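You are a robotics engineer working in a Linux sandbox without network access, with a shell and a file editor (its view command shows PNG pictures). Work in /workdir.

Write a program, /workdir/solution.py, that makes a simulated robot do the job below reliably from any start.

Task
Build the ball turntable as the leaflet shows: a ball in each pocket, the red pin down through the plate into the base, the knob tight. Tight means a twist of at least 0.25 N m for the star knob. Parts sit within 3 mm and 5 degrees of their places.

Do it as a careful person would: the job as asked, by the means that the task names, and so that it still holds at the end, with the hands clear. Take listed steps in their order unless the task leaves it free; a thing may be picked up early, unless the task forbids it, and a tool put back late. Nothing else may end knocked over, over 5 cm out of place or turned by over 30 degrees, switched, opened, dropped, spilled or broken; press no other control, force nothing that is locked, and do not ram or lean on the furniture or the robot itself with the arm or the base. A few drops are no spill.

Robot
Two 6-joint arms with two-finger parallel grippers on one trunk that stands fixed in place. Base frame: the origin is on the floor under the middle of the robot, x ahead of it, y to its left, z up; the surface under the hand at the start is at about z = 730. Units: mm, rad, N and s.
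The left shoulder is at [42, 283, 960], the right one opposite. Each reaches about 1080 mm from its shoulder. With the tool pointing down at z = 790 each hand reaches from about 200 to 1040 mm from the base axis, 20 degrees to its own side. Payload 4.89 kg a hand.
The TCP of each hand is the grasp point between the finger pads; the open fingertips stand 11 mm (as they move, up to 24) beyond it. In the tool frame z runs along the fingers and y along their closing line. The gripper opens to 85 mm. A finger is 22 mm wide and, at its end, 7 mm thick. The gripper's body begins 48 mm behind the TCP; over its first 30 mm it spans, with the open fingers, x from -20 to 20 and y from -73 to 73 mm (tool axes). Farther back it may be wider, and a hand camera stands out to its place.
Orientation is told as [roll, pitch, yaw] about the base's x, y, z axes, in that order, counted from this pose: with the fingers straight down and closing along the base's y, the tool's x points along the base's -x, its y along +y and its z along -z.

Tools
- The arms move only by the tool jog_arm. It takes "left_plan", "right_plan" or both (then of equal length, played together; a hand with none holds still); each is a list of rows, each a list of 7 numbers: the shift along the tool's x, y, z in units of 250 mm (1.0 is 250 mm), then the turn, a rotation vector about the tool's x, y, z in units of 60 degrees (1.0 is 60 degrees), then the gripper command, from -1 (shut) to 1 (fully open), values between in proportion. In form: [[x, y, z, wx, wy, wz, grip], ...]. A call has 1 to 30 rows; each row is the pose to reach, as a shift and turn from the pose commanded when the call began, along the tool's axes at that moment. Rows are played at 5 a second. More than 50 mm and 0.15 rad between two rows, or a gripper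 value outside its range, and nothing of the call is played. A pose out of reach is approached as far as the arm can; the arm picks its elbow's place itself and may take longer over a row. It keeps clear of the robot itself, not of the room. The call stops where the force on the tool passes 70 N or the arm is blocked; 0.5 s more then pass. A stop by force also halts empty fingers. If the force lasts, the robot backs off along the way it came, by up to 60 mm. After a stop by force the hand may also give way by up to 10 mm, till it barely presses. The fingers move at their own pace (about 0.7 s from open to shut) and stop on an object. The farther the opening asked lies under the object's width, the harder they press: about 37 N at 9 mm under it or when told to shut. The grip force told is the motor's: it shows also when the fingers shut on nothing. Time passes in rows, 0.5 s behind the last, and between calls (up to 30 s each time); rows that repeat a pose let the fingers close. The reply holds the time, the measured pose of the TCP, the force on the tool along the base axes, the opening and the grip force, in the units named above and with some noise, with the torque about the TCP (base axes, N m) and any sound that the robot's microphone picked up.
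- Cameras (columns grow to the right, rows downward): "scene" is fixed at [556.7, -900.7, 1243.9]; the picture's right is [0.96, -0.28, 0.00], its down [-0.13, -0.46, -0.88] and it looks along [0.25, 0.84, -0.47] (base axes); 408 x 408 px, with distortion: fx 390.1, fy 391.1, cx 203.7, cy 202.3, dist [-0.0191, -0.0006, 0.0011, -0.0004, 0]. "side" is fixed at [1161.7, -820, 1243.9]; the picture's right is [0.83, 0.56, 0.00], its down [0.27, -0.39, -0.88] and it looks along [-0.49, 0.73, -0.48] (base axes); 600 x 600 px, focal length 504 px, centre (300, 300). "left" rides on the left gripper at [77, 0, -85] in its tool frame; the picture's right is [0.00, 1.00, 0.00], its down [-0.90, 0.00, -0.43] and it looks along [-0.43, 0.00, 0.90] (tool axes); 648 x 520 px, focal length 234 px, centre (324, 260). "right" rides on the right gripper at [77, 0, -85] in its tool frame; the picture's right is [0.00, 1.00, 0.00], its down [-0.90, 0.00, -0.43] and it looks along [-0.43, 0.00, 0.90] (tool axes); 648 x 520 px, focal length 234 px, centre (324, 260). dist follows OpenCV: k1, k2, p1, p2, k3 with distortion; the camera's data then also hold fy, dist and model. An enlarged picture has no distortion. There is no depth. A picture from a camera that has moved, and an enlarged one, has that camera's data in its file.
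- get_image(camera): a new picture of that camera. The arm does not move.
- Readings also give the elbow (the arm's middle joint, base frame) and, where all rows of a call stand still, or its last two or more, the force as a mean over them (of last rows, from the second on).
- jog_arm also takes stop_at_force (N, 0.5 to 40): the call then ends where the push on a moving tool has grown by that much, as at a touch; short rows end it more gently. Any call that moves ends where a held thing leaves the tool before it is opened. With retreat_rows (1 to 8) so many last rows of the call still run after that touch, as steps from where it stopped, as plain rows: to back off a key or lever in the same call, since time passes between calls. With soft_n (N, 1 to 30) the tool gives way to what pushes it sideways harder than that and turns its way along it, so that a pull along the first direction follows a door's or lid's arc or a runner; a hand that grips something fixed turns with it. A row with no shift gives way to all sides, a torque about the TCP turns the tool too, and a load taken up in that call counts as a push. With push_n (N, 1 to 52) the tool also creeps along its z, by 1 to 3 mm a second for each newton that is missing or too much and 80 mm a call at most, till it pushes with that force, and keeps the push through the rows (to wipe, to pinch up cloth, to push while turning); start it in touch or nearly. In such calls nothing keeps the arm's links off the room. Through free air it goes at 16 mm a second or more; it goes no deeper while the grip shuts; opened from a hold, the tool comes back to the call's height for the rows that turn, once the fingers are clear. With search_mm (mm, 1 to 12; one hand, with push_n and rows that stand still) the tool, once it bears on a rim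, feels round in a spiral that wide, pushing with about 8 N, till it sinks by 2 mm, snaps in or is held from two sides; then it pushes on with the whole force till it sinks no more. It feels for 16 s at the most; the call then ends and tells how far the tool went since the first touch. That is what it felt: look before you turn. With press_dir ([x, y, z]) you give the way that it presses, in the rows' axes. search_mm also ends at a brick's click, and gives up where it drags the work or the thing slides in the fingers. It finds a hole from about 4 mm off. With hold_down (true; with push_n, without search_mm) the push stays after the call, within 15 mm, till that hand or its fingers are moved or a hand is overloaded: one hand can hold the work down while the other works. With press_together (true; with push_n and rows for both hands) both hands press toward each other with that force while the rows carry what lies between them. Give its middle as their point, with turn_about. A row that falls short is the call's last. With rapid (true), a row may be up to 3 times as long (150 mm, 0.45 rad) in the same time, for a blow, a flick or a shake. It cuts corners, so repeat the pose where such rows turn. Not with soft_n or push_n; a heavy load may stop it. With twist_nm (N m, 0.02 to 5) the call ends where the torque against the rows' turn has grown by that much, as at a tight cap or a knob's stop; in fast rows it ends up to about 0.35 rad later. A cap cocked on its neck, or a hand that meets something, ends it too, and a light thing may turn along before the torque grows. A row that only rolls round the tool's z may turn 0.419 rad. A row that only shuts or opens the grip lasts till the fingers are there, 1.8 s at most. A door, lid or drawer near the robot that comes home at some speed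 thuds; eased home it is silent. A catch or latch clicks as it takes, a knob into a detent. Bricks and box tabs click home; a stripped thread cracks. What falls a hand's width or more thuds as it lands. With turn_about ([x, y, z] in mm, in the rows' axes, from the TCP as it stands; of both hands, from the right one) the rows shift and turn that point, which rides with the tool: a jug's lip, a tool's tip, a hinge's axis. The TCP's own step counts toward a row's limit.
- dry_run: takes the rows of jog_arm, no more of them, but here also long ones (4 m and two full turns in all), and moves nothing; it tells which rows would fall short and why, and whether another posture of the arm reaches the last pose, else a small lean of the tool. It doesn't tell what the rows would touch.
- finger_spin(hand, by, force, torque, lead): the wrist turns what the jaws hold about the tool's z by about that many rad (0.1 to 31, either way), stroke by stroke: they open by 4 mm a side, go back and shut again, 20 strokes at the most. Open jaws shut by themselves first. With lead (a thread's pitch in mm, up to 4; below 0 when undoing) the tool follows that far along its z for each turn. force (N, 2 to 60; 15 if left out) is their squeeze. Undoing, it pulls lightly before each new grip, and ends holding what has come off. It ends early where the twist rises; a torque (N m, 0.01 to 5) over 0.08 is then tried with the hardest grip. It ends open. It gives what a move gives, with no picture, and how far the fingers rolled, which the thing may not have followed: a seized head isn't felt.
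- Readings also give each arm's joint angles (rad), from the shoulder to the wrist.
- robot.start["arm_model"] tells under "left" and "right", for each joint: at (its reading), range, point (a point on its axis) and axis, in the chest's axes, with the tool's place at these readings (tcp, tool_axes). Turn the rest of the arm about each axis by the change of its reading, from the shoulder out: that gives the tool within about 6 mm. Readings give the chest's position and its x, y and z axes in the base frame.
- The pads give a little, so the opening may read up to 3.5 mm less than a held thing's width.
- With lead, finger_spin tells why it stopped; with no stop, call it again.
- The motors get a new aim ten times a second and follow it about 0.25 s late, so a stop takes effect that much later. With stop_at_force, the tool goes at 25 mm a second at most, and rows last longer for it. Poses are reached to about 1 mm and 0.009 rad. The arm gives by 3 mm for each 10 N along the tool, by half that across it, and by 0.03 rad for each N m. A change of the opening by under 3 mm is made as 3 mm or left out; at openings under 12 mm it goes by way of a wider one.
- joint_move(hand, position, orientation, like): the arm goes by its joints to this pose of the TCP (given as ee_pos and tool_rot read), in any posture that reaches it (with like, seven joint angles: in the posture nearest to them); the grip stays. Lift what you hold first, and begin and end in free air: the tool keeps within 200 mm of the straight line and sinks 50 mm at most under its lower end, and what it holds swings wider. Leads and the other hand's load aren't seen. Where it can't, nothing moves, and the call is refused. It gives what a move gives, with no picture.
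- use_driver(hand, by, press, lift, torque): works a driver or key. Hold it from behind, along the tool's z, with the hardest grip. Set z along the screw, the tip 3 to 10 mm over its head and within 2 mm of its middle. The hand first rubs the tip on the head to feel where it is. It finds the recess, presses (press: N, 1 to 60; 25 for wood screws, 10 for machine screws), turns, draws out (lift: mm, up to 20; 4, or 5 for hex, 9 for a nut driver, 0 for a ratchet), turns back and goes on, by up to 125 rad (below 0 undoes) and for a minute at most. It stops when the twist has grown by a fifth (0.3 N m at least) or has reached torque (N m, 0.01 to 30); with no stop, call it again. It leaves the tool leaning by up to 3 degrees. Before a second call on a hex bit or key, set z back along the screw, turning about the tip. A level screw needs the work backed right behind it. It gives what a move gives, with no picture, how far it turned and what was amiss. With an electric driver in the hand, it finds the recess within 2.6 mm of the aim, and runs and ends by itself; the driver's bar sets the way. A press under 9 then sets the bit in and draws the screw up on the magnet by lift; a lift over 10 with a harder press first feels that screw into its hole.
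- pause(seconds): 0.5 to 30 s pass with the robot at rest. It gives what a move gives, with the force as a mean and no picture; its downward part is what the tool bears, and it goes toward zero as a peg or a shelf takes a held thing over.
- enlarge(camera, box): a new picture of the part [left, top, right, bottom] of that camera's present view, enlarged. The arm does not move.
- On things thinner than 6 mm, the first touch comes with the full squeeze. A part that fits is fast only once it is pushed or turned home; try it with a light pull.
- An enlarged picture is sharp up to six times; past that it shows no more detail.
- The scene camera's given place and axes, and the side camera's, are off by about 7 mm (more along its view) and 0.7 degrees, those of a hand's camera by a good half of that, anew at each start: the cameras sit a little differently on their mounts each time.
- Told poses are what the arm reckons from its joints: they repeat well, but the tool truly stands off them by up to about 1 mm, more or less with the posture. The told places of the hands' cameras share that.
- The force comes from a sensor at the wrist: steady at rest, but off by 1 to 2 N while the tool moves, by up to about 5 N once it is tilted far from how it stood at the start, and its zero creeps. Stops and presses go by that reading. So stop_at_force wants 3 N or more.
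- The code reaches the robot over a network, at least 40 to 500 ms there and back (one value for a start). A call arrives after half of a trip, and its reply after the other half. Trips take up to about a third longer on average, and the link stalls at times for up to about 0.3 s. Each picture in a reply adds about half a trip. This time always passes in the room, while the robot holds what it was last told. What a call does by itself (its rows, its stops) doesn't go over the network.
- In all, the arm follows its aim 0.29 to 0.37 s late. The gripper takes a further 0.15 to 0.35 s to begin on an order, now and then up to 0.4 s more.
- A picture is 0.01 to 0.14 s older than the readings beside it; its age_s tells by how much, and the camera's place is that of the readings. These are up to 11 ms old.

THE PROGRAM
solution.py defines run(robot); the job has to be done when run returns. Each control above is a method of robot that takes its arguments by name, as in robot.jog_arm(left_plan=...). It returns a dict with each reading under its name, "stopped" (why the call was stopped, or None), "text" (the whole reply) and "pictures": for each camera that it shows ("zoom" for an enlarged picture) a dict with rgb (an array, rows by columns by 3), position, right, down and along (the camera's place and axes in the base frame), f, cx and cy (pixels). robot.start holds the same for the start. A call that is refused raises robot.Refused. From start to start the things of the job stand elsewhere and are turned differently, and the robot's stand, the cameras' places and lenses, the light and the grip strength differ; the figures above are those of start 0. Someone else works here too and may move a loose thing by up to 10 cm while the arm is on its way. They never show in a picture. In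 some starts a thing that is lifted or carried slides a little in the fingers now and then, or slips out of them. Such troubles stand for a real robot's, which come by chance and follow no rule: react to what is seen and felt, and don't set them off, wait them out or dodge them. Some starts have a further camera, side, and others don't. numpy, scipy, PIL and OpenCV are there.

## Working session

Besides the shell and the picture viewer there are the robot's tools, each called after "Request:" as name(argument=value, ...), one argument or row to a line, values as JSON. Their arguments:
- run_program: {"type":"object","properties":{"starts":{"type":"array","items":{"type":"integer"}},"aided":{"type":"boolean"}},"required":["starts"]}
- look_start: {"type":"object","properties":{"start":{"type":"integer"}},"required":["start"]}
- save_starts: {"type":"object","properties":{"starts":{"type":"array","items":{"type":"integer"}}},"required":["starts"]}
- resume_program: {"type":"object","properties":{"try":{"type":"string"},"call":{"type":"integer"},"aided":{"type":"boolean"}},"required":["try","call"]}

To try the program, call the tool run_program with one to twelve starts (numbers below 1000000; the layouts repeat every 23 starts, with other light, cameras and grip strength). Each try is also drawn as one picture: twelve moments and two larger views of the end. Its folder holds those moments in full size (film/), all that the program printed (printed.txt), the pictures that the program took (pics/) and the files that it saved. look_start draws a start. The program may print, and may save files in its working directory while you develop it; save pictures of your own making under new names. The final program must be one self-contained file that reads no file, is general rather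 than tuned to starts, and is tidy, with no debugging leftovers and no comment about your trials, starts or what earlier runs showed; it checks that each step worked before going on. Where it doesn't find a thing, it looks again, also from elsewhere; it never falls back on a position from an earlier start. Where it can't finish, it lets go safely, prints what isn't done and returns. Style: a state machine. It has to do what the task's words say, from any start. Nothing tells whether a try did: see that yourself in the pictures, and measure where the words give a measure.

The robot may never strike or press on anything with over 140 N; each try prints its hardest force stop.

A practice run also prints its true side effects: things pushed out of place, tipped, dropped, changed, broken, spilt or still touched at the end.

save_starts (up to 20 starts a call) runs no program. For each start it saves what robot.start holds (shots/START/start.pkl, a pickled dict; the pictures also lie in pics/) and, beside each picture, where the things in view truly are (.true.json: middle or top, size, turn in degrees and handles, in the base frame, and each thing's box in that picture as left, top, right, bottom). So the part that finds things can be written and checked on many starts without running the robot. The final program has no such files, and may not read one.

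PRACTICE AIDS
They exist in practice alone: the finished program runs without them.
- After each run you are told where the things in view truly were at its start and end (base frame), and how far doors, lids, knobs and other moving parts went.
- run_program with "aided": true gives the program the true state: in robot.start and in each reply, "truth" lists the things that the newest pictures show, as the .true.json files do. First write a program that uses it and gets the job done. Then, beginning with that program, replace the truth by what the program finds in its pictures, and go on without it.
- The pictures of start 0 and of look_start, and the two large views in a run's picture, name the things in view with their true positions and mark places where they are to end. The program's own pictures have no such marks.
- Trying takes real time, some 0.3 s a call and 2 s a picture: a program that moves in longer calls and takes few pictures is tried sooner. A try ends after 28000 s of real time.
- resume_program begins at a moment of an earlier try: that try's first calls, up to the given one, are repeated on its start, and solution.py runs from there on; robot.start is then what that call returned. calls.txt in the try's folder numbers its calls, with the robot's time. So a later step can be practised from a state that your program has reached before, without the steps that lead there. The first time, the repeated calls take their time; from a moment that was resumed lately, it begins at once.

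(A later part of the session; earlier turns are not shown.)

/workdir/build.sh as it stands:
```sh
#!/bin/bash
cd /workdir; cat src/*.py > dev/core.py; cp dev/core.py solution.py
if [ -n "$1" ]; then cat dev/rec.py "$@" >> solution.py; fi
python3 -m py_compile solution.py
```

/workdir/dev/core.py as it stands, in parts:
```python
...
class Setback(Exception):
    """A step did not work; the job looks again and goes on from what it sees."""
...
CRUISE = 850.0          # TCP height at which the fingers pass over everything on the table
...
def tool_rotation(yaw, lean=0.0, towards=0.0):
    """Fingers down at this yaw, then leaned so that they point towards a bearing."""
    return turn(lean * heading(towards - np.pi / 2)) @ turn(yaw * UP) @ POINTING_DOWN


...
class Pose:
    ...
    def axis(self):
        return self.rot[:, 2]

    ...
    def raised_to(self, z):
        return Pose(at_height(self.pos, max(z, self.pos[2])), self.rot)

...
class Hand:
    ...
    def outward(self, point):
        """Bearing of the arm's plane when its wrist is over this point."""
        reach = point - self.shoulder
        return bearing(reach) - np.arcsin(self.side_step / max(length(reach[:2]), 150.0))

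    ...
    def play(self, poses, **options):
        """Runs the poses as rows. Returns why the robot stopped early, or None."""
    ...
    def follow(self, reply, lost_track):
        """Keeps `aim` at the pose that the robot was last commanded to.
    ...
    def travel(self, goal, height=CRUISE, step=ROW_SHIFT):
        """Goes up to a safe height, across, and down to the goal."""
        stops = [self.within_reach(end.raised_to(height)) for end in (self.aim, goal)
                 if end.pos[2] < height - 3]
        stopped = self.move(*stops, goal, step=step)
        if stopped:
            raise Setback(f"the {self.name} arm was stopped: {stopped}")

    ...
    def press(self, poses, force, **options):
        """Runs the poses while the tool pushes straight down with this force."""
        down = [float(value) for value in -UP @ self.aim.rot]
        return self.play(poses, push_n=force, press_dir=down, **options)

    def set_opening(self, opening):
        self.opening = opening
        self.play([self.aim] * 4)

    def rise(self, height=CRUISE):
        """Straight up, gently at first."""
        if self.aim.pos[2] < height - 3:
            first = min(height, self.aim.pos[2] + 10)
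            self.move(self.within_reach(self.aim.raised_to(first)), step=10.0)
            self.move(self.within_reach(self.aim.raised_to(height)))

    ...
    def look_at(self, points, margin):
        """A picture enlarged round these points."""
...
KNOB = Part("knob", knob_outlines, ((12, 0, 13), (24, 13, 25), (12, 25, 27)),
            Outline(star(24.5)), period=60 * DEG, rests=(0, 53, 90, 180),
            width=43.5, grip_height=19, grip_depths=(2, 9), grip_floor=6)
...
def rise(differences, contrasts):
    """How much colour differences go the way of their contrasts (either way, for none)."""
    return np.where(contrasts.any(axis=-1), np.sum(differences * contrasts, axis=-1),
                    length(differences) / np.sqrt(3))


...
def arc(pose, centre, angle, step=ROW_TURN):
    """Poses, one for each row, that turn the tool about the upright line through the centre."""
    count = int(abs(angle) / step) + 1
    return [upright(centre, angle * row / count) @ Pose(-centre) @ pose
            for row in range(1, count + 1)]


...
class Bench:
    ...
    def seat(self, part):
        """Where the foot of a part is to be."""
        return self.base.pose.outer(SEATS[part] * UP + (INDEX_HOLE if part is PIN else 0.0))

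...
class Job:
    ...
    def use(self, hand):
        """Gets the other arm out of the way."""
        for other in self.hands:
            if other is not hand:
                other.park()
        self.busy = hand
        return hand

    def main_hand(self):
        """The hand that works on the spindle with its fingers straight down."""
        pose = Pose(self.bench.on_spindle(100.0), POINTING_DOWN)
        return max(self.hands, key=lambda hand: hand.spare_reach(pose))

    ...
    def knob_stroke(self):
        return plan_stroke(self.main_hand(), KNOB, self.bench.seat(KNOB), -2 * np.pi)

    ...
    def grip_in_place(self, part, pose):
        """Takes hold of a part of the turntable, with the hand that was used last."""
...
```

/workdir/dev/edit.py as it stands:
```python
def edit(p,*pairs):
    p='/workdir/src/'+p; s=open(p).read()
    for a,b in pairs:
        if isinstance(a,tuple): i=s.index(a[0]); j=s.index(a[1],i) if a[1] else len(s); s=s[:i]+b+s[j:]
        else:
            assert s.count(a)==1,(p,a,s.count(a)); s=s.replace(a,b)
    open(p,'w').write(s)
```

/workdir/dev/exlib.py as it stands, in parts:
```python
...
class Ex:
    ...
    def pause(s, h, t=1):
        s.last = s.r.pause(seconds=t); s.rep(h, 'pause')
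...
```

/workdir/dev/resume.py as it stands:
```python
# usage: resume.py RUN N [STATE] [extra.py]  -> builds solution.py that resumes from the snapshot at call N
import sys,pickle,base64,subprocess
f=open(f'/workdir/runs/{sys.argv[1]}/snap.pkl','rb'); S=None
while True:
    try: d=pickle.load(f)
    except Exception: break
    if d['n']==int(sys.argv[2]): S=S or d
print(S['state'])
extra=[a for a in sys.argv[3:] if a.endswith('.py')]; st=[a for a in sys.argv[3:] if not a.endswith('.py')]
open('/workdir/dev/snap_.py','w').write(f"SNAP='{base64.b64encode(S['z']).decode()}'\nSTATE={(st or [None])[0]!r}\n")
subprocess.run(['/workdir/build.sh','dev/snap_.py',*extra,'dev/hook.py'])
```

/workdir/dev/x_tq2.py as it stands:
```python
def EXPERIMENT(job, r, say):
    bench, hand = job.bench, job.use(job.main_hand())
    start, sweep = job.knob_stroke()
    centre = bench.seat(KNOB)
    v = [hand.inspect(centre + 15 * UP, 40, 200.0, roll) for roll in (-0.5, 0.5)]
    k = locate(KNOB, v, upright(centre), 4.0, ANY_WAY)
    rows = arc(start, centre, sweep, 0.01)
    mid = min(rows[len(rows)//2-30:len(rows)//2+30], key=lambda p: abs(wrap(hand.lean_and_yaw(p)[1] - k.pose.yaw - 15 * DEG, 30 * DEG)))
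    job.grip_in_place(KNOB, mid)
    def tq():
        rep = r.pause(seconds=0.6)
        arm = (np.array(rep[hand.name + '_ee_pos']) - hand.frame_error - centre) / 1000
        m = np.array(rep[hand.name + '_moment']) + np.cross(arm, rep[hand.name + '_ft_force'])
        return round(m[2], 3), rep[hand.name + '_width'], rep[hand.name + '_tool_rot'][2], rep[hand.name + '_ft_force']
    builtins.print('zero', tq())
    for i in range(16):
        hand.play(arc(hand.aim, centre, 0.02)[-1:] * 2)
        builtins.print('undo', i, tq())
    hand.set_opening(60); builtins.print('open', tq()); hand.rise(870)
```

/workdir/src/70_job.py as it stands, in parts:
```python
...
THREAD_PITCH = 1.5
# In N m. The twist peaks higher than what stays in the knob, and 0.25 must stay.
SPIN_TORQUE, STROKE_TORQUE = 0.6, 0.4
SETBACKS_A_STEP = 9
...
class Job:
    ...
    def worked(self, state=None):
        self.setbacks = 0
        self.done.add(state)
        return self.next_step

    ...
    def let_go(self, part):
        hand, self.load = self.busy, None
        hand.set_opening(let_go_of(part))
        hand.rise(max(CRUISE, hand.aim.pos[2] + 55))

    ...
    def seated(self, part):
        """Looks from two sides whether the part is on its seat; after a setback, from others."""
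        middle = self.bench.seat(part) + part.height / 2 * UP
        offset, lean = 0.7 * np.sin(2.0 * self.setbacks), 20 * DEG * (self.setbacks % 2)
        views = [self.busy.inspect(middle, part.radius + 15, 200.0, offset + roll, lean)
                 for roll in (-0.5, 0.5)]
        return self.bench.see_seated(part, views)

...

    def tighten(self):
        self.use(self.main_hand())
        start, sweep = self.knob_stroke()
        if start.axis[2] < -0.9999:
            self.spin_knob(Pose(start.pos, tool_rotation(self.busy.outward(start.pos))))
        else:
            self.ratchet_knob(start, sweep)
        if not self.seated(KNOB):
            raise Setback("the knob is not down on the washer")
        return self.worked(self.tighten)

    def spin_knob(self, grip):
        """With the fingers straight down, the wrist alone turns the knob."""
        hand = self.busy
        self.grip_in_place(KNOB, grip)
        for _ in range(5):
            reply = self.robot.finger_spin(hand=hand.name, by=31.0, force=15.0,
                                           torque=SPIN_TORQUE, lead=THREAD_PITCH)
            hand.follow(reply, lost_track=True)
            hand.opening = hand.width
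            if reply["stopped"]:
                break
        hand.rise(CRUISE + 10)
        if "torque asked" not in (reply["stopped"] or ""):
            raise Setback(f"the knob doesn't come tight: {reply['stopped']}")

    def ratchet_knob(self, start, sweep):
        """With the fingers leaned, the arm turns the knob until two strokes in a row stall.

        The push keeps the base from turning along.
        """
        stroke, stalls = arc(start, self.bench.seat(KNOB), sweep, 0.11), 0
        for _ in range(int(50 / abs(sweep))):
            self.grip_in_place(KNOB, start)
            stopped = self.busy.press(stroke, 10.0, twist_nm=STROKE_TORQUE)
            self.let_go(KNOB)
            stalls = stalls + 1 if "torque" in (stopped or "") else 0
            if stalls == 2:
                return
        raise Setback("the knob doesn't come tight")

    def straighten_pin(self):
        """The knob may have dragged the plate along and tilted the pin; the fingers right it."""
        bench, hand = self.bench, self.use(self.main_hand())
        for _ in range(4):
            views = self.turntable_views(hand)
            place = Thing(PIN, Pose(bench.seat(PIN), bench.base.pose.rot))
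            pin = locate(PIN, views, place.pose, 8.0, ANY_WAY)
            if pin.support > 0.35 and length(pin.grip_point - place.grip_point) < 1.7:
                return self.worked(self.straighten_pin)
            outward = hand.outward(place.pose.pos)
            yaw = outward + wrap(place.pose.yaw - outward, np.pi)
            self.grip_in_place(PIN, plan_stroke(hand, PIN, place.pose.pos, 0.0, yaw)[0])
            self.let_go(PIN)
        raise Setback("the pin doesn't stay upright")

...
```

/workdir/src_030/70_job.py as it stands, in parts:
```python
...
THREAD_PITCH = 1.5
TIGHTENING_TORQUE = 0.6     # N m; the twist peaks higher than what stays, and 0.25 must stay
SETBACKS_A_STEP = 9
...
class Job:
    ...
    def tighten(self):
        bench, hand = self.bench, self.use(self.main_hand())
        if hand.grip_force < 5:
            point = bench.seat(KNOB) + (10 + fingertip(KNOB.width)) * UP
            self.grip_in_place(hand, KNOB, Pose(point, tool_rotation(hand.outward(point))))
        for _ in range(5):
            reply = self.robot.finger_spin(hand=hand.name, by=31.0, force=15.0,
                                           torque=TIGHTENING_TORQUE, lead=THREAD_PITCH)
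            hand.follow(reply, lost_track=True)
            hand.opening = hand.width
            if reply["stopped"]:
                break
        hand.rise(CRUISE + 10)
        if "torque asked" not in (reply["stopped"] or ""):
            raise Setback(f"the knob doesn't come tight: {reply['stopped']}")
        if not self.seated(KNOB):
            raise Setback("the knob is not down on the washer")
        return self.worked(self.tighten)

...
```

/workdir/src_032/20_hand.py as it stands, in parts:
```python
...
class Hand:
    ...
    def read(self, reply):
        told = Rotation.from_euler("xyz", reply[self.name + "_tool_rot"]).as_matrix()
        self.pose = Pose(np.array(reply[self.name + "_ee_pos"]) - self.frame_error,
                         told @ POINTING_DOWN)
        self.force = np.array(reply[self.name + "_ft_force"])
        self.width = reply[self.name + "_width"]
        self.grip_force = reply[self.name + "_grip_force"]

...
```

```bash
cd /workdir && python3 - <<'E'
import sys; sys.path.insert(0,'dev')
from edit import edit
edit('70_job.py',("SPIN_TORQUE, STROKE_TORQUE = 0.6, 0.4","TIGHTENING_TORQUE = 0.6"),
("torque=SPIN_TORQUE, lead","torque=TIGHTENING_TORQUE, lead"),
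("self.busy.press(stroke, 10.0, twist_nm=STROKE_TORQUE)","self.busy.press(stroke, 15.0, twist_nm=TIGHTENING_TORQUE)"))
E
sed -i 's/^    bench, hand = job.bench, job.use(job.main_hand())/    job.tighten(); builtins.print([(t["name"][-5:], t["yaw"], t["centre"]) for t in r.truth if "ball" not in t["name"]])\n&/' dev/x_tq2.py
python3 dev/resume.py 032_start38 487 dev/x_tq2.py; head -5 dev/x_tq2.py
```

```text
straighten_pin
def EXPERIMENT(job, r, say):
    job.tighten(); builtins.print([(t["name"][-5:], t["yaw"], t["centre"]) for t in r.truth if "ball" not in t["name"]])
    bench, hand = job.bench, job.use(job.main_hand())
    start, sweep = job.knob_stroke()
    centre = bench.seat(KNOB)
```

Request:
resume_program(
  try="032_start38",
  call=487,
  aided=true,
)

```text
start 38: the program ran to its end; ended at 1088 s after 62 calls; force stops 0; side effects: none; picture: runs/034_start38/film.png
truly, at the start (base frame, mm): ball cage middle [690.0, 171.0, 739.0], turned -2.0 degrees; steel ball middle [761.0, -49.0, 740.0], turned -8.0 degrees; steel ball middle [938.0, -225.0, 740.0], turned 111.0 degrees; steel ball middle [731.0, -266.0, 740.0], turned 59.0 degrees; steel ball middle [748.0, -9.0, 740.0], turned -32.0 degrees; steel ball middle [906.0, -312.0, 740.0], turned 79.0 degrees; steel ball middle [686.0, -166.0, 740.0], turned 119.0 degrees; steel ball middle [763.0, -310.0, 740.0], turned 164.0 degrees; steel ball middle [817.0, 113.0, 740.0], turned 28.0 degrees; turntable plate middle [941.0, 231.0, 742.0], turned 73.0 degrees; thrust washer middle [1002.0, -185.0, 748.0], turned 24.0 degrees; index pin middle [969.0, -112.0, 759.0], turned 158.0 degrees; star knob middle [843.0, -293.0, 743.0], turned 84.0 degrees; ball holder middle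 [820.0, -167.0, 735.0], turned -90.0 degrees; turntable base middle [900.0, 8.0, 768.0], turned -90.0 degrees
truly, at the end (base frame, mm): ball cage middle [900.0, 8.0, 759.0], turned -80.0 degrees; turntable plate middle [900.0, 8.0, 781.0], turned -86.0 degrees; thrust washer middle [900.0, 8.0, 795.0], turned 98.0 degrees; index pin middle [835.0, 4.0, 771.0], turned -169.0 degrees; star knob middle [900.0, 8.0, 810.0], turned -27.0 degrees; turntable base middle [900.0, 8.0, 768.0], turned -90.0 degrees; ball holder middle [820.0, -167.0, 735.0], turned -90.0 degrees; pin block middle [1014.0, -212.0, 745.0], turned -66.0 degrees; turntable leaflet middle [1202.0, -71.0, 863.0], turned -90.0 degrees
[('plate', -90.0, [900.0, 7.0, 781.0]), ('asher', 94.0, [900.0, 7.0, 795.0]), ('x pin', -168.0, [834.0, 7.0, 769.0]), (' knob', -44.0, [900.0, 8.0, 810.0]), (' base', -90.0, [900.0, 8.0, 768.0]), ('block', -66.0, [1014.0, -212.0, 745.0]), ('aflet', -90.0, [1202.0, -71.0, 863.0])]
zero (np.float64(0.044), 43.2, -0.501, [0.9, 3.6, 0.4])
undo 0 (np.float64(0.03), 43.2, -0.483, [0.3, 2.5, 0.5])
undo 1 (np.float64(-0.133), 43.2, -0.463, [-0.3, -1.6, -0.7])
undo 2 (np.float64(-0.094), 43.2, -0.445, [-1.8, -3.2, 0.4])
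undo 3 (np.float64(0.007), 43.6, -0.426, [-2.2, -0.9, -0.1])
undo 4 (np.float64(-0.065), 43.6, -0.403, [-0.9, 4.1, 0.5])
undo 5 (np.float64(-0.08), 43.6, -0.389, [-0.2, -2.5, 0.4])
undo 6 (np.float64(-0.17), 43.6, -0.367, [-2.6, -1.6, 0.2])
undo 7 (np.float64(-0.209), 43.6, -0.344, [-2.9, 2.9, 0.7])
undo 8 (np.float64(-0.151), 43.6, -0.33, [0.3, 0.1, 0.5])
undo 9 (np.float64(-0.205), 43.6, -0.305, [-3.4, 4.4, 0.4])
undo 10 (np.float64(-0.098), 43.6, -0.29, [1.0, -3.1, 0.7])
undo 11 (np.float64(-0.168), 43.6, -0.267, [-3.4, 2.5, 0.3])
undo 12 (np.float64(-0.095), 43.6, -0.246, [0.7, -3.7, 0.9])
undo 13 (np.float64(-0.034), 43.6, -0.223, [1.9, -1.8, 0.3])
undo 14 (np.float64(-0.159), 43.6, -0.208, [-0.8, -2.5, 0.5])
undo 15 (np.float64(-0.162), 43.6, -0.187, [-2.7, 3.3, 1.5])
open (np.float64(-0.002), 60.5, -0.185, [-0.5, 0.6, 0.2])
```

```bash
cd /workdir && head -22 runs/034_start38/log.txt | sed 's/.press_dir.: \[[^]]*\]//' | cut -c1-330; grep -h "finger_spin" runs/032_start35/log.txt runs/032_start43/log.txt | cut -c1-520
```

```text
# STATE tighten 487
488 994.5  {'left': 8} [896.3, 5.9, 860.7] [-0.002, -0.349, 0.737] F [-0.9, 1.4, 0.6] M [-0.22, -0.07, -0.07] w 77.0 0.1 
489 996.9  {'left': 8, 'stop_at_force': 5.0} [896.1, 5.6, 828.8] [-0.002, -0.349, 0.735] F [-0.5, 1.5, 0.3] M [-0.24, -0.03, -0.08] w 77.0 0.1 
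490 999.1  {'left': 4} [896.4, 4.9, 829.4] [-0.004, -0.349, 0.735] F [2.4, 0.6, 0.5] M [-0.18, 0.17, -0.11] w 44.3 37.6 
491 1000.7  {'left': 20, 'push_n': 15.0, , 'twist_nm': 0.6} [896.5, 6.3, 828.1] [-0.005, -0.358, 0.48] F [-0.9, 2.5, 1.1] M [-0.32, 0.09, -0.32] w 43.6 35.1 stopped in row 4 (left hand): the torque grew by the amount asked; the commanded pose is now the measured one
492 1002.8  {'left': 4} [896.5, 6.3, 828.1] [-0.007, -0.36, 0.487] F [-0.5, 1.7, 0.2] M [-0.24, -0.05, -0.07] w 54.0 0.0 
493 1004.2  {'left': 3} [896.5, 6.3, 837.9] [-0.005, -0.36, 0.487] F [-0.2, 1.5, -0.3] M [-0.2, -0.01, -0.08] w 54.0 0.1 
494 1005.6  {'left': 3} [896.6, 6.2, 883.0] [-0.007, -0.359, 0.487] F [-1.2, 1.6, 0.3] M [-0.22, -0.13, -0.09] w 54.0 0.0 
495 1007.3  {'left': 4} [896.2, 5.8, 860.5] [-0.004, -0.349, 0.738] F [-0.1, 0.9, 0.4] M [-0.15, 0.01, -0.05] w 78.1 0.1 
496 1009.7  {'left': 8, 'stop_at_force': 5.0} [896.1, 5.7, 828.8] [-0.004, -0.349, 0.738] F [-0.1, 1.0, 0.5] M [-0.15, 0.0, -0.05] w 78.1 0.1 
497 1012.1  {'left': 4} [896.4, 5.2, 829.3] [-0.005, -0.349, 0.738] F [-3.9, 2.0, 2.5] M [-0.28, -0.02, -0.03] w 44.6 37.7 
498 1013.4  {'left': 20, 'push_n': 15.0, , 'twist_nm': 0.6} [896.3, 5.6, 828.4] [-0.007, -0.356, 0.662] F [2.9, 0.8, -0.1] M [-0.05, 0.23, -0.38] w 44.3 36.0 stopped in row 3 (left hand): the torque grew by the amount asked; the commanded pose is now the measured one
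499 1015.4  {'left': 4} [896.3, 5.6, 828.5] [-0.007, -0.356, 0.665] F [-0.4, 2.0, 0.0] M [-0.27, -0.05, -0.08] w 53.6 0.2 
500 1016.9  {'left': 3} [896.2, 5.7, 838.1] [-0.007, -0.354, 0.665] F [-0.2, 1.5, -0.8] M [-0.18, -0.03, -0.09] w 53.6 0.1 
501 1018.3  {'left': 3} [896.6, 5.5, 883.8] [-0.007, -0.354, 0.665] F [0.0, 1.2, 0.1] M [-0.15, 0.03, -0.08] w 53.6 0.0 
502 1021.9  {'left': 14} [886.1, 11.6, 910.8] [0.071, -0.142, -0.811] F [-0.6, 1.1, -0.4] M [-0.13, -0.09, -0.01] w 53.6 0.0 
503 enlarge seated<tighten<EXPERIMENT [48s]
504 1024.9  {'left': 9} [887.1, 13.7, 910.4] [-0.073, -0.138, 0.192] F [-0.6, 0.3, 0.3] M [-0.06, -0.08, 0.02] w 53.6 0.1 
505 enlarge seated<tighten<EXPERIMENT [50s]
# seen see_seated knob [899.7   7.  797. ] moved [-0.5 -0.1  0. ] sup 0.76 tilt 0.4 truth- (array([ 0.2,  1. , -0.5]), 0, -44.0)
506 1028.0  {'left': 9} [886.7, 12.3, 911.6] [0.077, -0.138, -0.816] F [0.0, 0.6, 0.0] M [-0.1, 0.01, 0.01] w 53.6 0.1 
507 enlarge EXPERIMENT [53s]
300 575.8 finger_spin {'hand': 'left', 'by': 31.0, 'force': 15.0, 'torque': 0.6, 'lead': 1.5} [849.4, 7.4, 825.0] [-0.002, -0.002, -2.948] F [-0.9, 0.1, -0.3] M [-0.01, -0.12, 0.0] w 65.1 0.0  fingers rolled: 18.326 strokes: 7
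301 638.2 finger_spin {'hand': 'left', 'by': 31.0, 'force': 15.0, 'torque': 0.6, 'lead': 1.5} [849.6, 7.2, 823.1] [-0.01, -0.009, -1.354] F [-1.1, -0.1, -0.3] M [0.02, -0.13, 0.0] w 65.9 0.1 the twist at the wrist rose to the torque asked for fingers rolled: 11.589 strokes: 6
295 535.3 finger_spin {'hand': 'left', 'by': 31.0, 'force': 15.0, 'torque': 0.6, 'lead': 1.5} [772.6, 146.3, 827.0] [-0.002, 0.004, -2.806] F [0.0, 0.5, 0.7] M [-0.08, 0.01, -0.01] w 65.2 0.0  fingers rolled: 18.326 strokes: 7
296 596.6 finger_spin {'hand': 'left', 'by': 31.0, 'force': 15.0, 'torque': 0.6, 'lead': 1.5} [772.7, 146.3, 826.4] [0.004, 0.01, -1.112] F [-0.5, 1.2, 0.6] M [-0.16, -0.06, -0.01] w 65.2 0.1 the twist at the wrist rose to the torque asked for fingers rolled: 11.711 strokes: 6
```

```bash
cd /workdir && cat > dev/x_tq3.py <<'E'
def EXPERIMENT(job, r, say):
    bench, hand = job.bench, job.use(job.main_hand())
    start, sweep = job.knob_stroke()
    centre = bench.seat(KNOB)
    job.grip_in_place(KNOB, start)
    def tq(rep):
        arm = (np.array(rep[hand.name + '_ee_pos']) - hand.frame_error - centre) / 1000
        m = np.array(rep[hand.name + '_moment']) + np.cross(arm, rep[hand.name + '_ft_force'])
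        return round(float(m[2]), 2)
    def yaws():
        hand.look_at(centre, 80)
        return [(t["name"][-5:], t["yaw"]) for t in r.truth if t["name"][-4:] in ('knob', 'late', 'base')]
    builtins.print('zero', [tq(r.pause(seconds=0.5)) for _ in range(3)], yaws())
    for i in range(14):
        hand.play(arc(hand.aim, centre, -0.08)[-1:] * 3)
        builtins.print('on', i, tq(r.last), [tq(r.pause(seconds=0.5)) for _ in range(3)], r.last[hand.name + '_tool_rot'][2], hand.width, yaws() if i % 2 else '')
    hand.set_opening(60); builtins.print('open', tq(r.last), yaws()); hand.rise(870)
E
python3 dev/resume.py 032_start38 487 dev/x_tq3.py
```

```text
straighten_pin
```

Request:
resume_program(
  try="032_start38",
  call=487,
  aided=true,
)

```text
start 38: the program ran to its end; ended at 1083 s after 74 calls; force stops 0; side effects: none; picture: runs/035_start38/film.png
truly, at the start (base frame, mm): ball cage middle [690.0, 171.0, 739.0], turned -2.0 degrees; steel ball middle [761.0, -49.0, 740.0], turned -8.0 degrees; steel ball middle [938.0, -225.0, 740.0], turned 111.0 degrees; steel ball middle [731.0, -266.0, 740.0], turned 59.0 degrees; steel ball middle [748.0, -9.0, 740.0], turned -32.0 degrees; steel ball middle [906.0, -312.0, 740.0], turned 79.0 degrees; steel ball middle [686.0, -166.0, 740.0], turned 119.0 degrees; steel ball middle [763.0, -310.0, 740.0], turned 164.0 degrees; steel ball middle [817.0, 113.0, 740.0], turned 28.0 degrees; turntable plate middle [941.0, 231.0, 742.0], turned 73.0 degrees; thrust washer middle [1002.0, -185.0, 748.0], turned 24.0 degrees; index pin middle [969.0, -112.0, 759.0], turned 158.0 degrees; star knob middle [843.0, -293.0, 743.0], turned 84.0 degrees; ball holder middle [820.0,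 -167.0, 735.0], turned -90.0 degrees; turntable base middle [900.0, 8.0, 768.0], turned -90.0 degrees
truly, at the end (base frame, mm): ball cage middle [898.0, 8.0, 759.0], turned -85.0 degrees; turntable plate middle [899.0, 8.0, 781.0], turned -95.0 degrees; thrust washer middle [898.0, 8.0, 795.0], turned 89.0 degrees; index pin middle [833.0, 13.0, 771.0], turned -175.0 degrees; star knob middle [899.0, 8.0, 810.0], turned -69.0 degrees; turntable base middle [899.0, 8.0, 768.0], turned -91.0 degrees; ball holder middle [820.0, -167.0, 735.0], turned -90.0 degrees; pin block middle [1014.0, -212.0, 745.0], turned -66.0 degrees; turntable leaflet middle [1202.0, -71.0, 863.0], turned -90.0 degrees
zero [-0.09, -0.08, -0.09] [('plate', -89.0), (' knob', -40.0), (' base', -90.0)]
on 0 0.25 [0.12, 0.03, 0.04] 0.663 44.3 
on 1 0.26 [0.15, 0.12, 0.11] 0.585 43.6 [('plate', -92.0), (' knob', -43.0), (' base', -90.0)]
on 2 0.44 [0.24, 0.15, 0.09] 0.501 43.6 
on 3 0.52 [0.33, 0.07, 0.2] 0.419 43.2 [('plate', -94.0), (' knob', -50.0), (' base', -90.0)]
on 4 0.41 [0.28, 0.22, 0.21] 0.346 43.6 
on 5 0.4 [0.25, 0.22, 0.32] 0.267 43.6 [('plate', -95.0), (' knob', -58.0), (' base', -91.0)]
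on 6 0.59 [0.27, 0.2, 0.21] 0.185 43.9 
on 7 0.61 [0.63, 0.33, 0.39] 0.108 43.9 [('plate', -95.0), (' knob', -65.0), (' base', -91.0)]
on 8 0.76 [0.64, 0.52, 0.19] 0.023 44.3 
on 9 0.75 [0.33, 0.44, 0.07] -0.059 44.6 [('plate', -96.0), (' knob', -68.0), (' base', -91.0)]
on 10 0.58 [0.17, 0.17, 0.18] -0.138 44.6 
on 11 0.42 [0.15, -0.0, 0.01] -0.224 44.6 [('plate', -95.0), (' knob', -69.0), (' base', -91.0)]
on 12 0.4 [-0.02, 0.15, 0.15] -0.305 44.3 
on 13 0.43 [0.25, -0.13, -0.11] -0.384 43.6 [('plate', -95.0), (' knob', -69.0), (' base', -91.0)]
open 0.02 [('plate', -95.0), (' knob', -69.0), (' base', -91.0)]
```

```bash
cd /workdir && python3 - <<'E'
import sys; sys.path.insert(0,'dev')
from edit import edit
edit('20_hand.py',("""        self.width = reply[self.name + "_width"]
""","""        self.twist = reply[self.name + "_moment"][2]
        self.width = reply[self.name + "_width"]
"""))
edit('70_job.py',(("    def ratchet_knob(","    def straighten_pin("),'''    def ratchet_knob(self, start, sweep):
        """With the fingers leaned, the arm turns the knob stroke by stroke until it is tight.

        The push keeps the base from turning along.
        """
        stroke = arc(start, self.bench.seat(KNOB), sweep, 0.11)
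        for _ in range(int(50 / abs(sweep))):
            self.grip_in_place(KNOB, start)
            stalled = self.busy.press(stroke, 10.0, twist_nm=0.4)
            self.let_go(KNOB)
            if stalled and self.snug_knob(start):
                return
        raise Setback("the knob doesn't come tight")

    def snug_knob(self, start):
        """Turns the knob on in small steps, feeling the twist. Returns whether it is tight."""
        hand, centre = self.busy, self.bench.seat(KNOB)
        self.grip_in_place(KNOB, start)
        idle, twists, tight = hand.twist, [0.0, 0.0], False
        while not tight and len(twists) < 14:
            hand.press(arc(hand.aim, centre, -0.08) * 3, 10.0)
            twists.append(hand.twist - idle)
            tight = np.mean(twists[-3:]) > STEADY_TORQUE
        self.let_go(KNOB)
        return tight

'''),
("""# In N m. The twist peaks higher than what stays in the knob, and 0.25 must stay.
TIGHTENING_TORQUE = 0.6""","""# Twists in N m at which the knob is tight beyond doubt: a passing peak, and a steady one.
PEAK_TORQUE, STEADY_TORQUE = 0.6, 0.45"""),
("torque=TIGHTENING_TORQUE","torque=PEAK_TORQUE"))
E
cat > dev/x_tq4.py <<'E'
def EXPERIMENT(job, r, say):
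    bench, hand = job.bench, job.use(job.main_hand())
    centre = bench.seat(KNOB)
    def yaws():
        hand.look_at(centre, 80)
        return [(t["name"][-5:], t["yaw"], t["centre"]) for t in r.truth if t["name"][-4:] in ('knob', 'late', 'base', ' pin')]
    job.tighten(); builtins.print(yaws())
    job.straighten_pin(); builtins.print(yaws())
    start, sweep = job.knob_stroke()
    job.grip_in_place(KNOB, arc(start, centre, sweep * .6)[-1])
    builtins.print('zero', hand.twist)
    for i in range(10):
        hand.play(arc(hand.aim, centre, 0.08)[-1:] * 3)
        builtins.print('undo', i, hand.twist, hand.width, yaws()[:3] if i % 3 == 2 else '')
    hand.set_opening(60); builtins.print('open', hand.twist, yaws()); hand.rise(870)
E
python3 dev/resume.py 032_start38 487 dev/x_tq4.py
```

```text
straighten_pin
```

Request:
resume_program(
  try="032_start38",
  call=487,
  aided=true,
)

```text
start 38: the program ran to its end; ended at 1079 s after 56 calls; force stops 0; side effects: none; picture: runs/036_start38/film.png
truly, at the start (base frame, mm): ball cage middle [690.0, 171.0, 739.0], turned -2.0 degrees; steel ball middle [761.0, -49.0, 740.0], turned -8.0 degrees; steel ball middle [938.0, -225.0, 740.0], turned 111.0 degrees; steel ball middle [731.0, -266.0, 740.0], turned 59.0 degrees; steel ball middle [748.0, -9.0, 740.0], turned -32.0 degrees; steel ball middle [906.0, -312.0, 740.0], turned 79.0 degrees; steel ball middle [686.0, -166.0, 740.0], turned 119.0 degrees; steel ball middle [763.0, -310.0, 740.0], turned 164.0 degrees; steel ball middle [817.0, 113.0, 740.0], turned 28.0 degrees; turntable plate middle [941.0, 231.0, 742.0], turned 73.0 degrees; thrust washer middle [1002.0, -185.0, 748.0], turned 24.0 degrees; index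 pin middle [969.0, -112.0, 759.0], turned 158.0 degrees; star knob middle [843.0, -293.0, 743.0], turned 84.0 degrees; ball holder middle [820.0, -167.0, 735.0], turned -90.0 degrees; turntable base middle [900.0, 8.0, 768.0], turned -90.0 degrees
truly, at the end (base frame, mm): ball cage middle [899.0, 8.0, 759.0], turned -80.0 degrees; turntable plate middle [900.0, 8.0, 781.0], turned -86.0 degrees; thrust washer middle [899.0, 8.0, 795.0], turned 98.0 degrees; index pin middle [834.0, 4.0, 771.0], turned -169.0 degrees; star knob middle [900.0, 8.0, 810.0], turned 1.0 degrees; turntable base middle [900.0, 8.0, 768.0], turned -90.0 degrees; ball holder middle [820.0, -167.0, 735.0], turned -90.0 degrees; pin block middle [1014.0, -212.0, 745.0], turned -66.0 degrees; turntable leaflet middle [1202.0, -71.0, 863.0], turned -90.0 degrees
[('plate', -92.0, [900.0, 7.0, 781.0]), ('x pin', -170.0, [834.0, 10.0, 770.0]), (' knob', -46.0, [900.0, 8.0, 810.0]), (' base', -90.0, [900.0, 8.0, 768.0])]
[('plate', -91.0, [900.0, 7.0, 781.0]), ('x pin', -171.0, [834.0, 8.0, 769.0]), (' knob', -44.0, [900.0, 8.0, 810.0]), (' base', -90.0, [900.0, 8.0, 768.0])]
zero 0.19
undo 0 -0.09 43.6 
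undo 1 -0.34 43.2 
undo 2 -0.28 43.2 [('plate', -86.0, [900.0, 8.0, 781.0]), ('x pin', -168.0, [834.0, 4.0, 771.0]), (' knob', -32.0, [900.0, 8.0, 810.0])]
undo 3 -0.18 43.2 
undo 4 -0.2 43.2 
undo 5 -0.13 43.2 [('plate', -86.0, [900.0, 8.0, 781.0]), ('x pin', -169.0, [834.0, 4.0, 771.0]), (' knob', -18.0, [900.0, 8.0, 810.0])]
undo 6 -0.15 43.2 
undo 7 -0.15 43.2 
undo 8 -0.18 43.2 [('plate', -86.0, [900.0, 8.0, 781.0]), ('x pin', -169.0, [834.0, 4.0, 771.0]), (' knob', -4.0, [900.0, 8.0, 810.0])]
undo 9 -0.16 43.2 
open -0.04 [('plate', -86.0, [900.0, 8.0, 781.0]), ('x pin', -169.0, [834.0, 4.0, 771.0]), (' knob', 1.0, [900.0, 8.0, 810.0]), (' base', -90.0, [900.0, 8.0, 768.0])]
```

```bash
cd /workdir && head -22 runs/036_start38/log.txt | sed 's/.press_dir.: \[[^]]*\]//' | cut -c1-250
```

```text
# STATE tighten 487
488 994.5  {'left': 8} [895.9, 5.3, 860.0] [-0.005, -0.349, 0.731] F [-0.8, 1.7, 0.0] M [-0.24, -0.09, -0.08] w 77.0 0.1 
489 996.9  {'left': 8, 'stop_at_force': 5.0} [896.1, 5.4, 829.2] [-0.005, -0.349, 0.74] F [-0.5, 1.2, 0.2] M [-0.17, -0.04, -0.06] w 77.0 0.1 
490 999.1  {'left': 4} [896.4, 5.0, 829.5] [-0.007, -0.347, 0.738] F [0.1, -2.9, 0.2] M [-0.06, -0.16, -0.05] w 44.3 37.5 
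491 1000.5  {'left': 20, 'push_n': 10.0, , 'twist_nm': 0.4} [896.8, 6.2, 829.3] [-0.007, -0.353, 0.585] F [1.6, 1.3, 0.4] M [-0.08, 0.11, -0.25] w 43.6 35.1 stopped in row 4 (left hand): the torque grew by the amount asked; the commanded pose is now 
492 1002.5  {'left': 4} [896.8, 6.2, 829.2] [-0.007, -0.353, 0.588] F [0.0, 0.8, 0.0] M [-0.11, 0.02, -0.03] w 53.3 0.1 
493 1004.0  {'left': 3} [896.8, 6.1, 839.0] [-0.007, -0.353, 0.588] F [-0.3, 1.4, -0.4] M [-0.18, -0.06, -0.07] w 53.3 0.1 
494 1005.4  {'left': 3} [896.8, 6.1, 884.0] [-0.007, -0.353, 0.588] F [-0.4, 1.2, -1.0] M [-0.14, -0.08, -0.07] w 53.3 0.0 
495 1006.8  {'left': 3} [896.1, 6.2, 860.4] [-0.004, -0.345, 0.742] F [0.5, 1.9, 0.2] M [-0.27, 0.07, -0.08] w 78.1 0.2 
496 1009.3  {'left': 8, 'stop_at_force': 5.0} [896.1, 5.5, 829.2] [-0.004, -0.345, 0.742] F [0.0, 1.9, -0.1] M [-0.26, 0.02, -0.06] w 78.1 0.0 
497 1011.7  {'left': 4} [896.7, 5.0, 829.8] [-0.004, -0.349, 0.738] F [2.2, 1.8, 1.0] M [-0.11, -0.05, -0.14] w 44.6 37.6 
498 1013.2  {'left': 3, 'push_n': 10.0, } [896.7, 5.5, 829.6] [-0.005, -0.354, 0.67] F [1.1, 1.2, 9.7] M [-0.2, -0.05, 0.34] w 44.3 37.4 
499 1014.6  {'left': 3, 'push_n': 10.0, } [896.4, 6.0, 828.8] [-0.001, -0.353, 0.583] F [1.6, 1.6, 10.4] M [-0.13, 0.12, 0.24] w 43.9 35.3 
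500 1016.0  {'left': 3, 'push_n': 10.0, } [896.0, 6.2, 828.5] [-0.001, -0.358, 0.513] F [-0.2, 1.9, 10.1] M [-0.01, 0.2, 0.4] w 43.2 34.5 
# MOVED index pin [834.0, 10.0, 770.0] -170.0 4 last [834.   6. 770.]
501 1018.9  {'left': 4} [896.0, 6.2, 828.5] [-0.002, -0.358, 0.51] F [-0.3, 1.0, 0.0] M [-0.14, -0.02, -0.05] w 53.3 0.0 
502 1020.3  {'left': 3} [896.4, 6.0, 833.2] [0.004, -0.351, 0.499] F [-0.3, 0.7, -0.1] M [-0.1, -0.01, -0.04] w 53.3 0.0 
503 1021.7  {'left': 3} [896.0, 6.1, 883.3] [0.004, -0.351, 0.499] F [-0.2, 1.1, -0.2] M [-0.16, -0.01, -0.07] w 53.3 0.0 
504 1025.2  {'left': 13} [886.2, 12.4, 910.7] [0.073, -0.139, -0.82] F [-0.8, 0.1, -0.5] M [-0.03, -0.12, 0.0] w 53.3 0.1 
505 enlarge seated<tighten<EXPERIMENT [64s]
506 1028.2  {'left': 9} [886.6, 14.5, 910.6] [-0.079, -0.138, 0.187] F [-0.4, 0.5, 0.2] M [-0.08, -0.05, 0.0] w 53.3 0.1 
507 enlarge seated<tighten<EXPERIMENT [67s]
```

```bash
cd /workdir && python3 - <<'E'
import sys; sys.path.insert(0,'dev')
from edit import edit
edit('70_job.py',(("    def tighten(","    def straighten_pin("),'''    def tighten(self):
        """Runs the knob down until it stalls, and then turns it on by feel."""
        self.use(self.main_hand())
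        start, sweep = self.knob_stroke()
        if start.axis[2] < -0.9999:
            self.spin_knob(Pose(start.pos, tool_rotation(self.busy.outward(start.pos))))
        else:
            self.ratchet_knob(start, sweep)
        self.snug_knob(start)
        if not self.seated(KNOB):
            raise Setback("the knob is not down on the washer")
        return self.worked(self.tighten)

    def spin_knob(self, grip):
        """With the fingers straight down, the wrist alone runs the knob down."""
        hand = self.busy
        self.grip_in_place(KNOB, grip)
        for _ in range(5):
            reply = self.robot.finger_spin(hand=hand.name, by=31.0, force=15.0,
                                           torque=STALL_TORQUE, lead=THREAD_PITCH)
            hand.follow(reply, lost_track=True)
            hand.opening = hand.width
            if reply["stopped"]:
                return hand.rise(CRUISE + 10)
        raise Setback("the knob turns without end")

    def ratchet_knob(self, start, sweep):
        """With the fingers leaned, the whole arm runs the knob down, stroke by stroke."""
        stroke = arc(start, self.bench.seat(KNOB), sweep, 0.11)
        for _ in range(int(50 / abs(sweep))):
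            self.grip_in_place(KNOB, start)
            stalled = self.busy.press(stroke, 10.0, twist_nm=STALL_TORQUE)
            self.let_go(KNOB)
            if stalled:
                return
        raise Setback("the knob turns without end")

    def snug_knob(self, start):
        """Turns the knob in small steps until the twist stays high; a push holds the base."""
        hand, twists = self.busy, [0.0] * 3
        hand.travel(start.raised_to(CRUISE + 10), CRUISE + 10)
        idle = hand.twist
        self.grip_in_place(KNOB, start)
        for _ in range(13):
            hand.press(arc(hand.aim, self.bench.seat(KNOB), -0.08) * 3, 10.0)
            twists.append(hand.twist - idle)
            if np.mean(twists[-4:]) > TIGHT_TORQUE:
                return self.let_go(KNOB)
        raise Setback("the knob doesn't come tight")

'''),
("""# Twists in N m at which the knob is tight beyond doubt: a passing peak, and a steady one.
PEAK_TORQUE, STEADY_TORQUE = 0.6, 0.45""","""# In N m. Readings scatter and the knob gives a little afterwards, yet 0.25 must stay in it.
STALL_TORQUE, TIGHT_TORQUE = 0.4, 0.48"""))
E
python3 dev/resume.py 032_start38 487 dev/x_tq4.py; grep "STATE tighten\|STATE straighten" runs/032_start35/log.txt runs/032_start43/log.txt
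```

```text
straighten_pin
runs/032_start35/log.txt:# STATE tighten 296
runs/032_start35/log.txt:# STATE straighten_pin 307
runs/032_start43/log.txt:# STATE tighten 291
runs/032_start43/log.txt:# STATE straighten_pin 302
```

Request:
resume_program(
  try="032_start38",
  call=487,
  aided=true,
)

```text
start 38: the program ran to its end; ended at 1086 s after 59 calls; force stops 0; side effects: none; picture: runs/037_start38/film.png
truly, at the start (base frame, mm): ball cage middle [690.0, 171.0, 739.0], turned -2.0 degrees; steel ball middle [761.0, -49.0, 740.0], turned -8.0 degrees; steel ball middle [938.0, -225.0, 740.0], turned 111.0 degrees; steel ball middle [731.0, -266.0, 740.0], turned 59.0 degrees; steel ball middle [748.0, -9.0, 740.0], turned -32.0 degrees; steel ball middle [906.0, -312.0, 740.0], turned 79.0 degrees; steel ball middle [686.0, -166.0, 740.0], turned 119.0 degrees; steel ball middle [763.0, -310.0, 740.0], turned 164.0 degrees; steel ball middle [817.0, 113.0, 740.0], turned 28.0 degrees; turntable plate middle [941.0, 231.0, 742.0], turned 73.0 degrees; thrust washer middle [1002.0, -185.0, 748.0], turned 24.0 degrees; index pin middle [969.0, -112.0, 759.0], turned 158.0 degrees; star knob middle [843.0, -293.0, 743.0], turned 84.0 degrees; ball holder middle [820.0, -167.0, 735.0], turned -90.0 degrees; turntable base middle [900.0, 8.0, 768.0], turned -90.0 degrees
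truly, at the end (base frame, mm): ball cage middle [899.0, 8.0, 759.0], turned -80.0 degrees; turntable plate middle [900.0, 8.0, 781.0], turned -86.0 degrees; thrust washer middle [900.0, 8.0, 795.0], turned 98.0 degrees; index pin middle [835.0, 4.0, 771.0], turned -169.0 degrees; star knob middle [900.0, 8.0, 810.0], turned -6.0 degrees; turntable base middle [900.0, 8.0, 768.0], turned -90.0 degrees; ball holder middle [820.0, -167.0, 735.0], turned -90.0 degrees; pin block middle [1014.0, -212.0, 745.0], turned -66.0 degrees; turntable leaflet middle [1202.0, -71.0, 863.0], turned -90.0 degrees
[('plate', -93.0, [900.0, 7.0, 781.0]), ('x pin', -172.0, [834.0, 11.0, 770.0]), (' knob', -53.0, [900.0, 8.0, 810.0]), (' base', -90.0, [900.0, 8.0, 768.0])]
[('plate', -91.0, [900.0, 7.0, 781.0]), ('x pin', -172.0, [834.0, 8.0, 769.0]), (' knob', -51.0, [900.0, 8.0, 810.0]), (' base', -90.0, [900.0, 8.0, 768.0])]
zero -0.04
undo 0 -0.17 44.3 
undo 1 -0.27 44.3 
undo 2 -0.34 44.3 [('plate', -86.0, [900.0, 8.0, 781.0]), ('x pin', -168.0, [835.0, 4.0, 771.0]), (' knob', -38.0, [900.0, 8.0, 810.0])]
undo 3 -0.26 44.3 
undo 4 -0.28 44.3 
undo 5 -0.15 44.3 [('plate', -86.0, [900.0, 8.0, 781.0]), ('x pin', -169.0, [835.0, 4.0, 771.0]), (' knob', -24.0, [900.0, 8.0, 810.0])]
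undo 6 -0.15 44.3 
undo 7 -0.17 44.3 
undo 8 -0.14 44.3 [('plate', -86.0, [900.0, 8.0, 781.0]), ('x pin', -169.0, [835.0, 4.0, 771.0]), (' knob', -10.0, [900.0, 8.0, 810.0])]
undo 9 -0.17 44.3 
open -0.06 [('plate', -86.0, [900.0, 8.0, 781.0]), ('x pin', -169.0, [835.0, 4.0, 771.0]), (' knob', -6.0, [900.0, 8.0, 810.0]), (' base', -90.0, [900.0, 8.0, 768.0])]
```

```bash
cd /workdir && sed -i 's/STALL_TORQUE, TIGHT_TORQUE = 0.4, 0.48/STALL_TORQUE, TIGHT_TORQUE = 0.4, 0.5/' src/70_job.py && python3 dev/resume.py 032_start35 296 dev/x_tq4.py; grep "push_n" runs/037_start38/log.txt | sed 's/.press_dir.: \[[^]]*\]//' | cut -c1-170; for d in runs/016_* runs/032_*; do echo $d $(grep -o " w 4[34]\.[0-9] [0-9.]*" $d/log.txt | awk '{if($3>m)m=$3}END{print m}'); done
```

```text
tighten
491 1000.5  {'left': 20, 'push_n': 10.0, , 'twist_nm': 0.4} [896.8, 6.1, 829.0] [-0.007, -0.358, 0.58] F [1.7, 1.1, 0.1] M [-0.08, -0.01, -0.39] w 43.6 35.3 stopped in ro
499 1014.8  {'left': 3, 'push_n': 10.0, } [896.9, 6.0, 828.7] [-0.007, -0.354, 0.667] F [-0.5, 2.3, 10.1] M [-0.15, -0.14, 0.3] w 44.3 37.7 
500 1016.2  {'left': 3, 'push_n': 10.0, } [896.4, 6.1, 828.3] [-0.004, -0.354, 0.581] F [0.9, 1.5, 11.0] M [-0.08, -0.05, 0.23] w 43.9 35.9 
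501 1017.7  {'left': 3, 'push_n': 10.0, } [896.0, 6.2, 828.2] [0.0, -0.354, 0.508] F [-2.4, 2.1, 10.7] M [-0.11, -0.11, 0.39] w 43.2 33.6 
502 1019.1  {'left': 3, 'push_n': 10.0, } [895.9, 6.6, 828.0] [-0.004, -0.354, 0.431] F [-0.5, 0.7, 8.7] M [0.1, -0.12, 0.51] w 43.6 34.5 
503 1020.6  {'left': 3, 'push_n': 10.0, } [895.9, 6.8, 827.9] [-0.005, -0.357, 0.356] F [-3.9, 2.3, 11.9] M [-0.33, 0.04, 0.63] w 43.6 34.5 
runs/016_start100 22.4
runs/016_start101 38.3
runs/016_start102 21.4
runs/016_start103 35.2
runs/016_start92 29.2
runs/016_start93 29.3
runs/016_start94 45.2
runs/016_start95 21.5
runs/016_start96 44.2
runs/016_start97 35.0
runs/016_start98 34.1
runs/016_start99 44.2
runs/032_start35 24.9
runs/032_start38 38.5
runs/032_start43 26.3
```

Request:
resume_program(
  try="032_start35",
  call=296,
  aided=true,
)

```text
start 35: the program ran to its end; ended at 719 s after 59 calls; force stops 0; side effects: none; picture: runs/038_start35/film.png
truly, at the start (base frame, mm): ball cage middle [708.0, 228.0, 739.0], turned -83.0 degrees; steel ball middle [683.0, -39.0, 740.0], turned 87.0 degrees; steel ball middle [692.0, -85.0, 740.0], turned -128.0 degrees; steel ball middle [738.0, -51.0, 740.0], turned 79.0 degrees; steel ball middle [733.0, 117.0, 740.0], turned -20.0 degrees; steel ball middle [803.0, -270.0, 740.0], turned -5.0 degrees; steel ball middle [894.0, -304.0, 740.0], turned 3.0 degrees; steel ball middle [642.0, -226.0, 740.0], turned 88.0 degrees; steel ball middle [742.0, -95.0, 740.0], turned -156.0 degrees; turntable plate middle [895.0, 198.0, 742.0], turned -65.0 degrees; thrust washer middle [924.0, -142.0, 748.0], turned 14.0 degrees; index pin middle [980.0, -15.0, 759.0], turned -146.0 degrees; star knob middle [650.0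, 15.0, 743.0], turned -9.0 degrees; ball holder middle [770.0, -167.0, 735.0], turned -90.0 degrees; pin block middle [931.0, -171.0, 745.0], turned -76.0 degrees; turntable base middle [850.0, 8.0, 768.0], turned -90.0 degrees
truly, at the end (base frame, mm): ball cage middle [850.0, 7.0, 759.0], turned -99.0 degrees; steel ball middle [883.0, 32.0, 759.0], turned 174.0 degrees; steel ball middle [856.0, 48.0, 759.0], turned -138.0 degrees; steel ball middle [874.0, -26.0, 759.0], turned 114.0 degrees; steel ball middle [890.0, 1.0, 759.0], turned -27.0 degrees; steel ball middle [816.0, -17.0, 759.0], turned 2.0 degrees; steel ball middle [810.0, 13.0, 759.0], turned 65.0 degrees; steel ball middle [826.0, 41.0, 759.0], turned 76.0 degrees; steel ball middle [843.0, -33.0, 759.0], turned 168.0 degrees; turntable plate middle [850.0, 8.0, 781.0], turned -86.0 degrees; thrust washer middle [850.0, 8.0, 795.0], turned -32.0 degrees; index pin middle [785.0, 4.0, 771.0], turned -133.0 degrees; star knob middle [850.0, 8.0, 810.0], turned -16.0 degrees; turntable base middle [850.0, 8.0, 768.0], turned -90.0 degrees; ball holder middle [770.0, -167.0, 735.0], turned -90.0 degrees; pin block middle [931.0, -172.0, 745.0], turned -77.0 degrees
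[('plate', -94.0, [850.0, 7.0, 781.0]), ('x pin', -138.0, [785.0, 11.0, 771.0]), (' knob', -61.0, [850.0, 8.0, 810.0]), (' base', -90.0, [850.0, 8.0, 768.0])]
[('plate', -91.0, [850.0, 7.0, 781.0]), ('x pin', -136.0, [785.0, 8.0, 769.0]), (' knob', -58.0, [850.0, 8.0, 810.0]), (' base', -90.0, [850.0, 8.0, 768.0])]
zero 0.04
undo 0 -0.37 43.7 
undo 1 -0.28 43.3 
undo 2 -0.25 43.3 [('plate', -87.0, [850.0, 7.0, 781.0]), ('x pin', -132.0, [785.0, 4.0, 771.0]), (' knob', -48.0, [850.0, 8.0, 810.0])]
undo 3 -0.26 43.7 
undo 4 -0.22 43.7 
undo 5 -0.11 43.7 [('plate', -86.0, [850.0, 8.0, 781.0]), ('x pin', -132.0, [785.0, 4.0, 771.0]), (' knob', -34.0, [850.0, 8.0, 810.0])]
undo 6 -0.06 43.7 
undo 7 -0.09 43.7 
undo 8 -0.11 43.7 [('plate', -86.0, [850.0, 8.0, 781.0]), ('x pin', -133.0, [785.0, 4.0, 771.0]), (' knob', -21.0, [850.0, 8.0, 810.0])]
undo 9 -0.12 43.7 
open -0.01 [('plate', -86.0, [850.0, 8.0, 781.0]), ('x pin', -133.0, [785.0, 4.0, 771.0]), (' knob', -16.0, [850.0, 8.0, 810.0]), (' base', -90.0, [850.0, 8.0, 768.0])]
```

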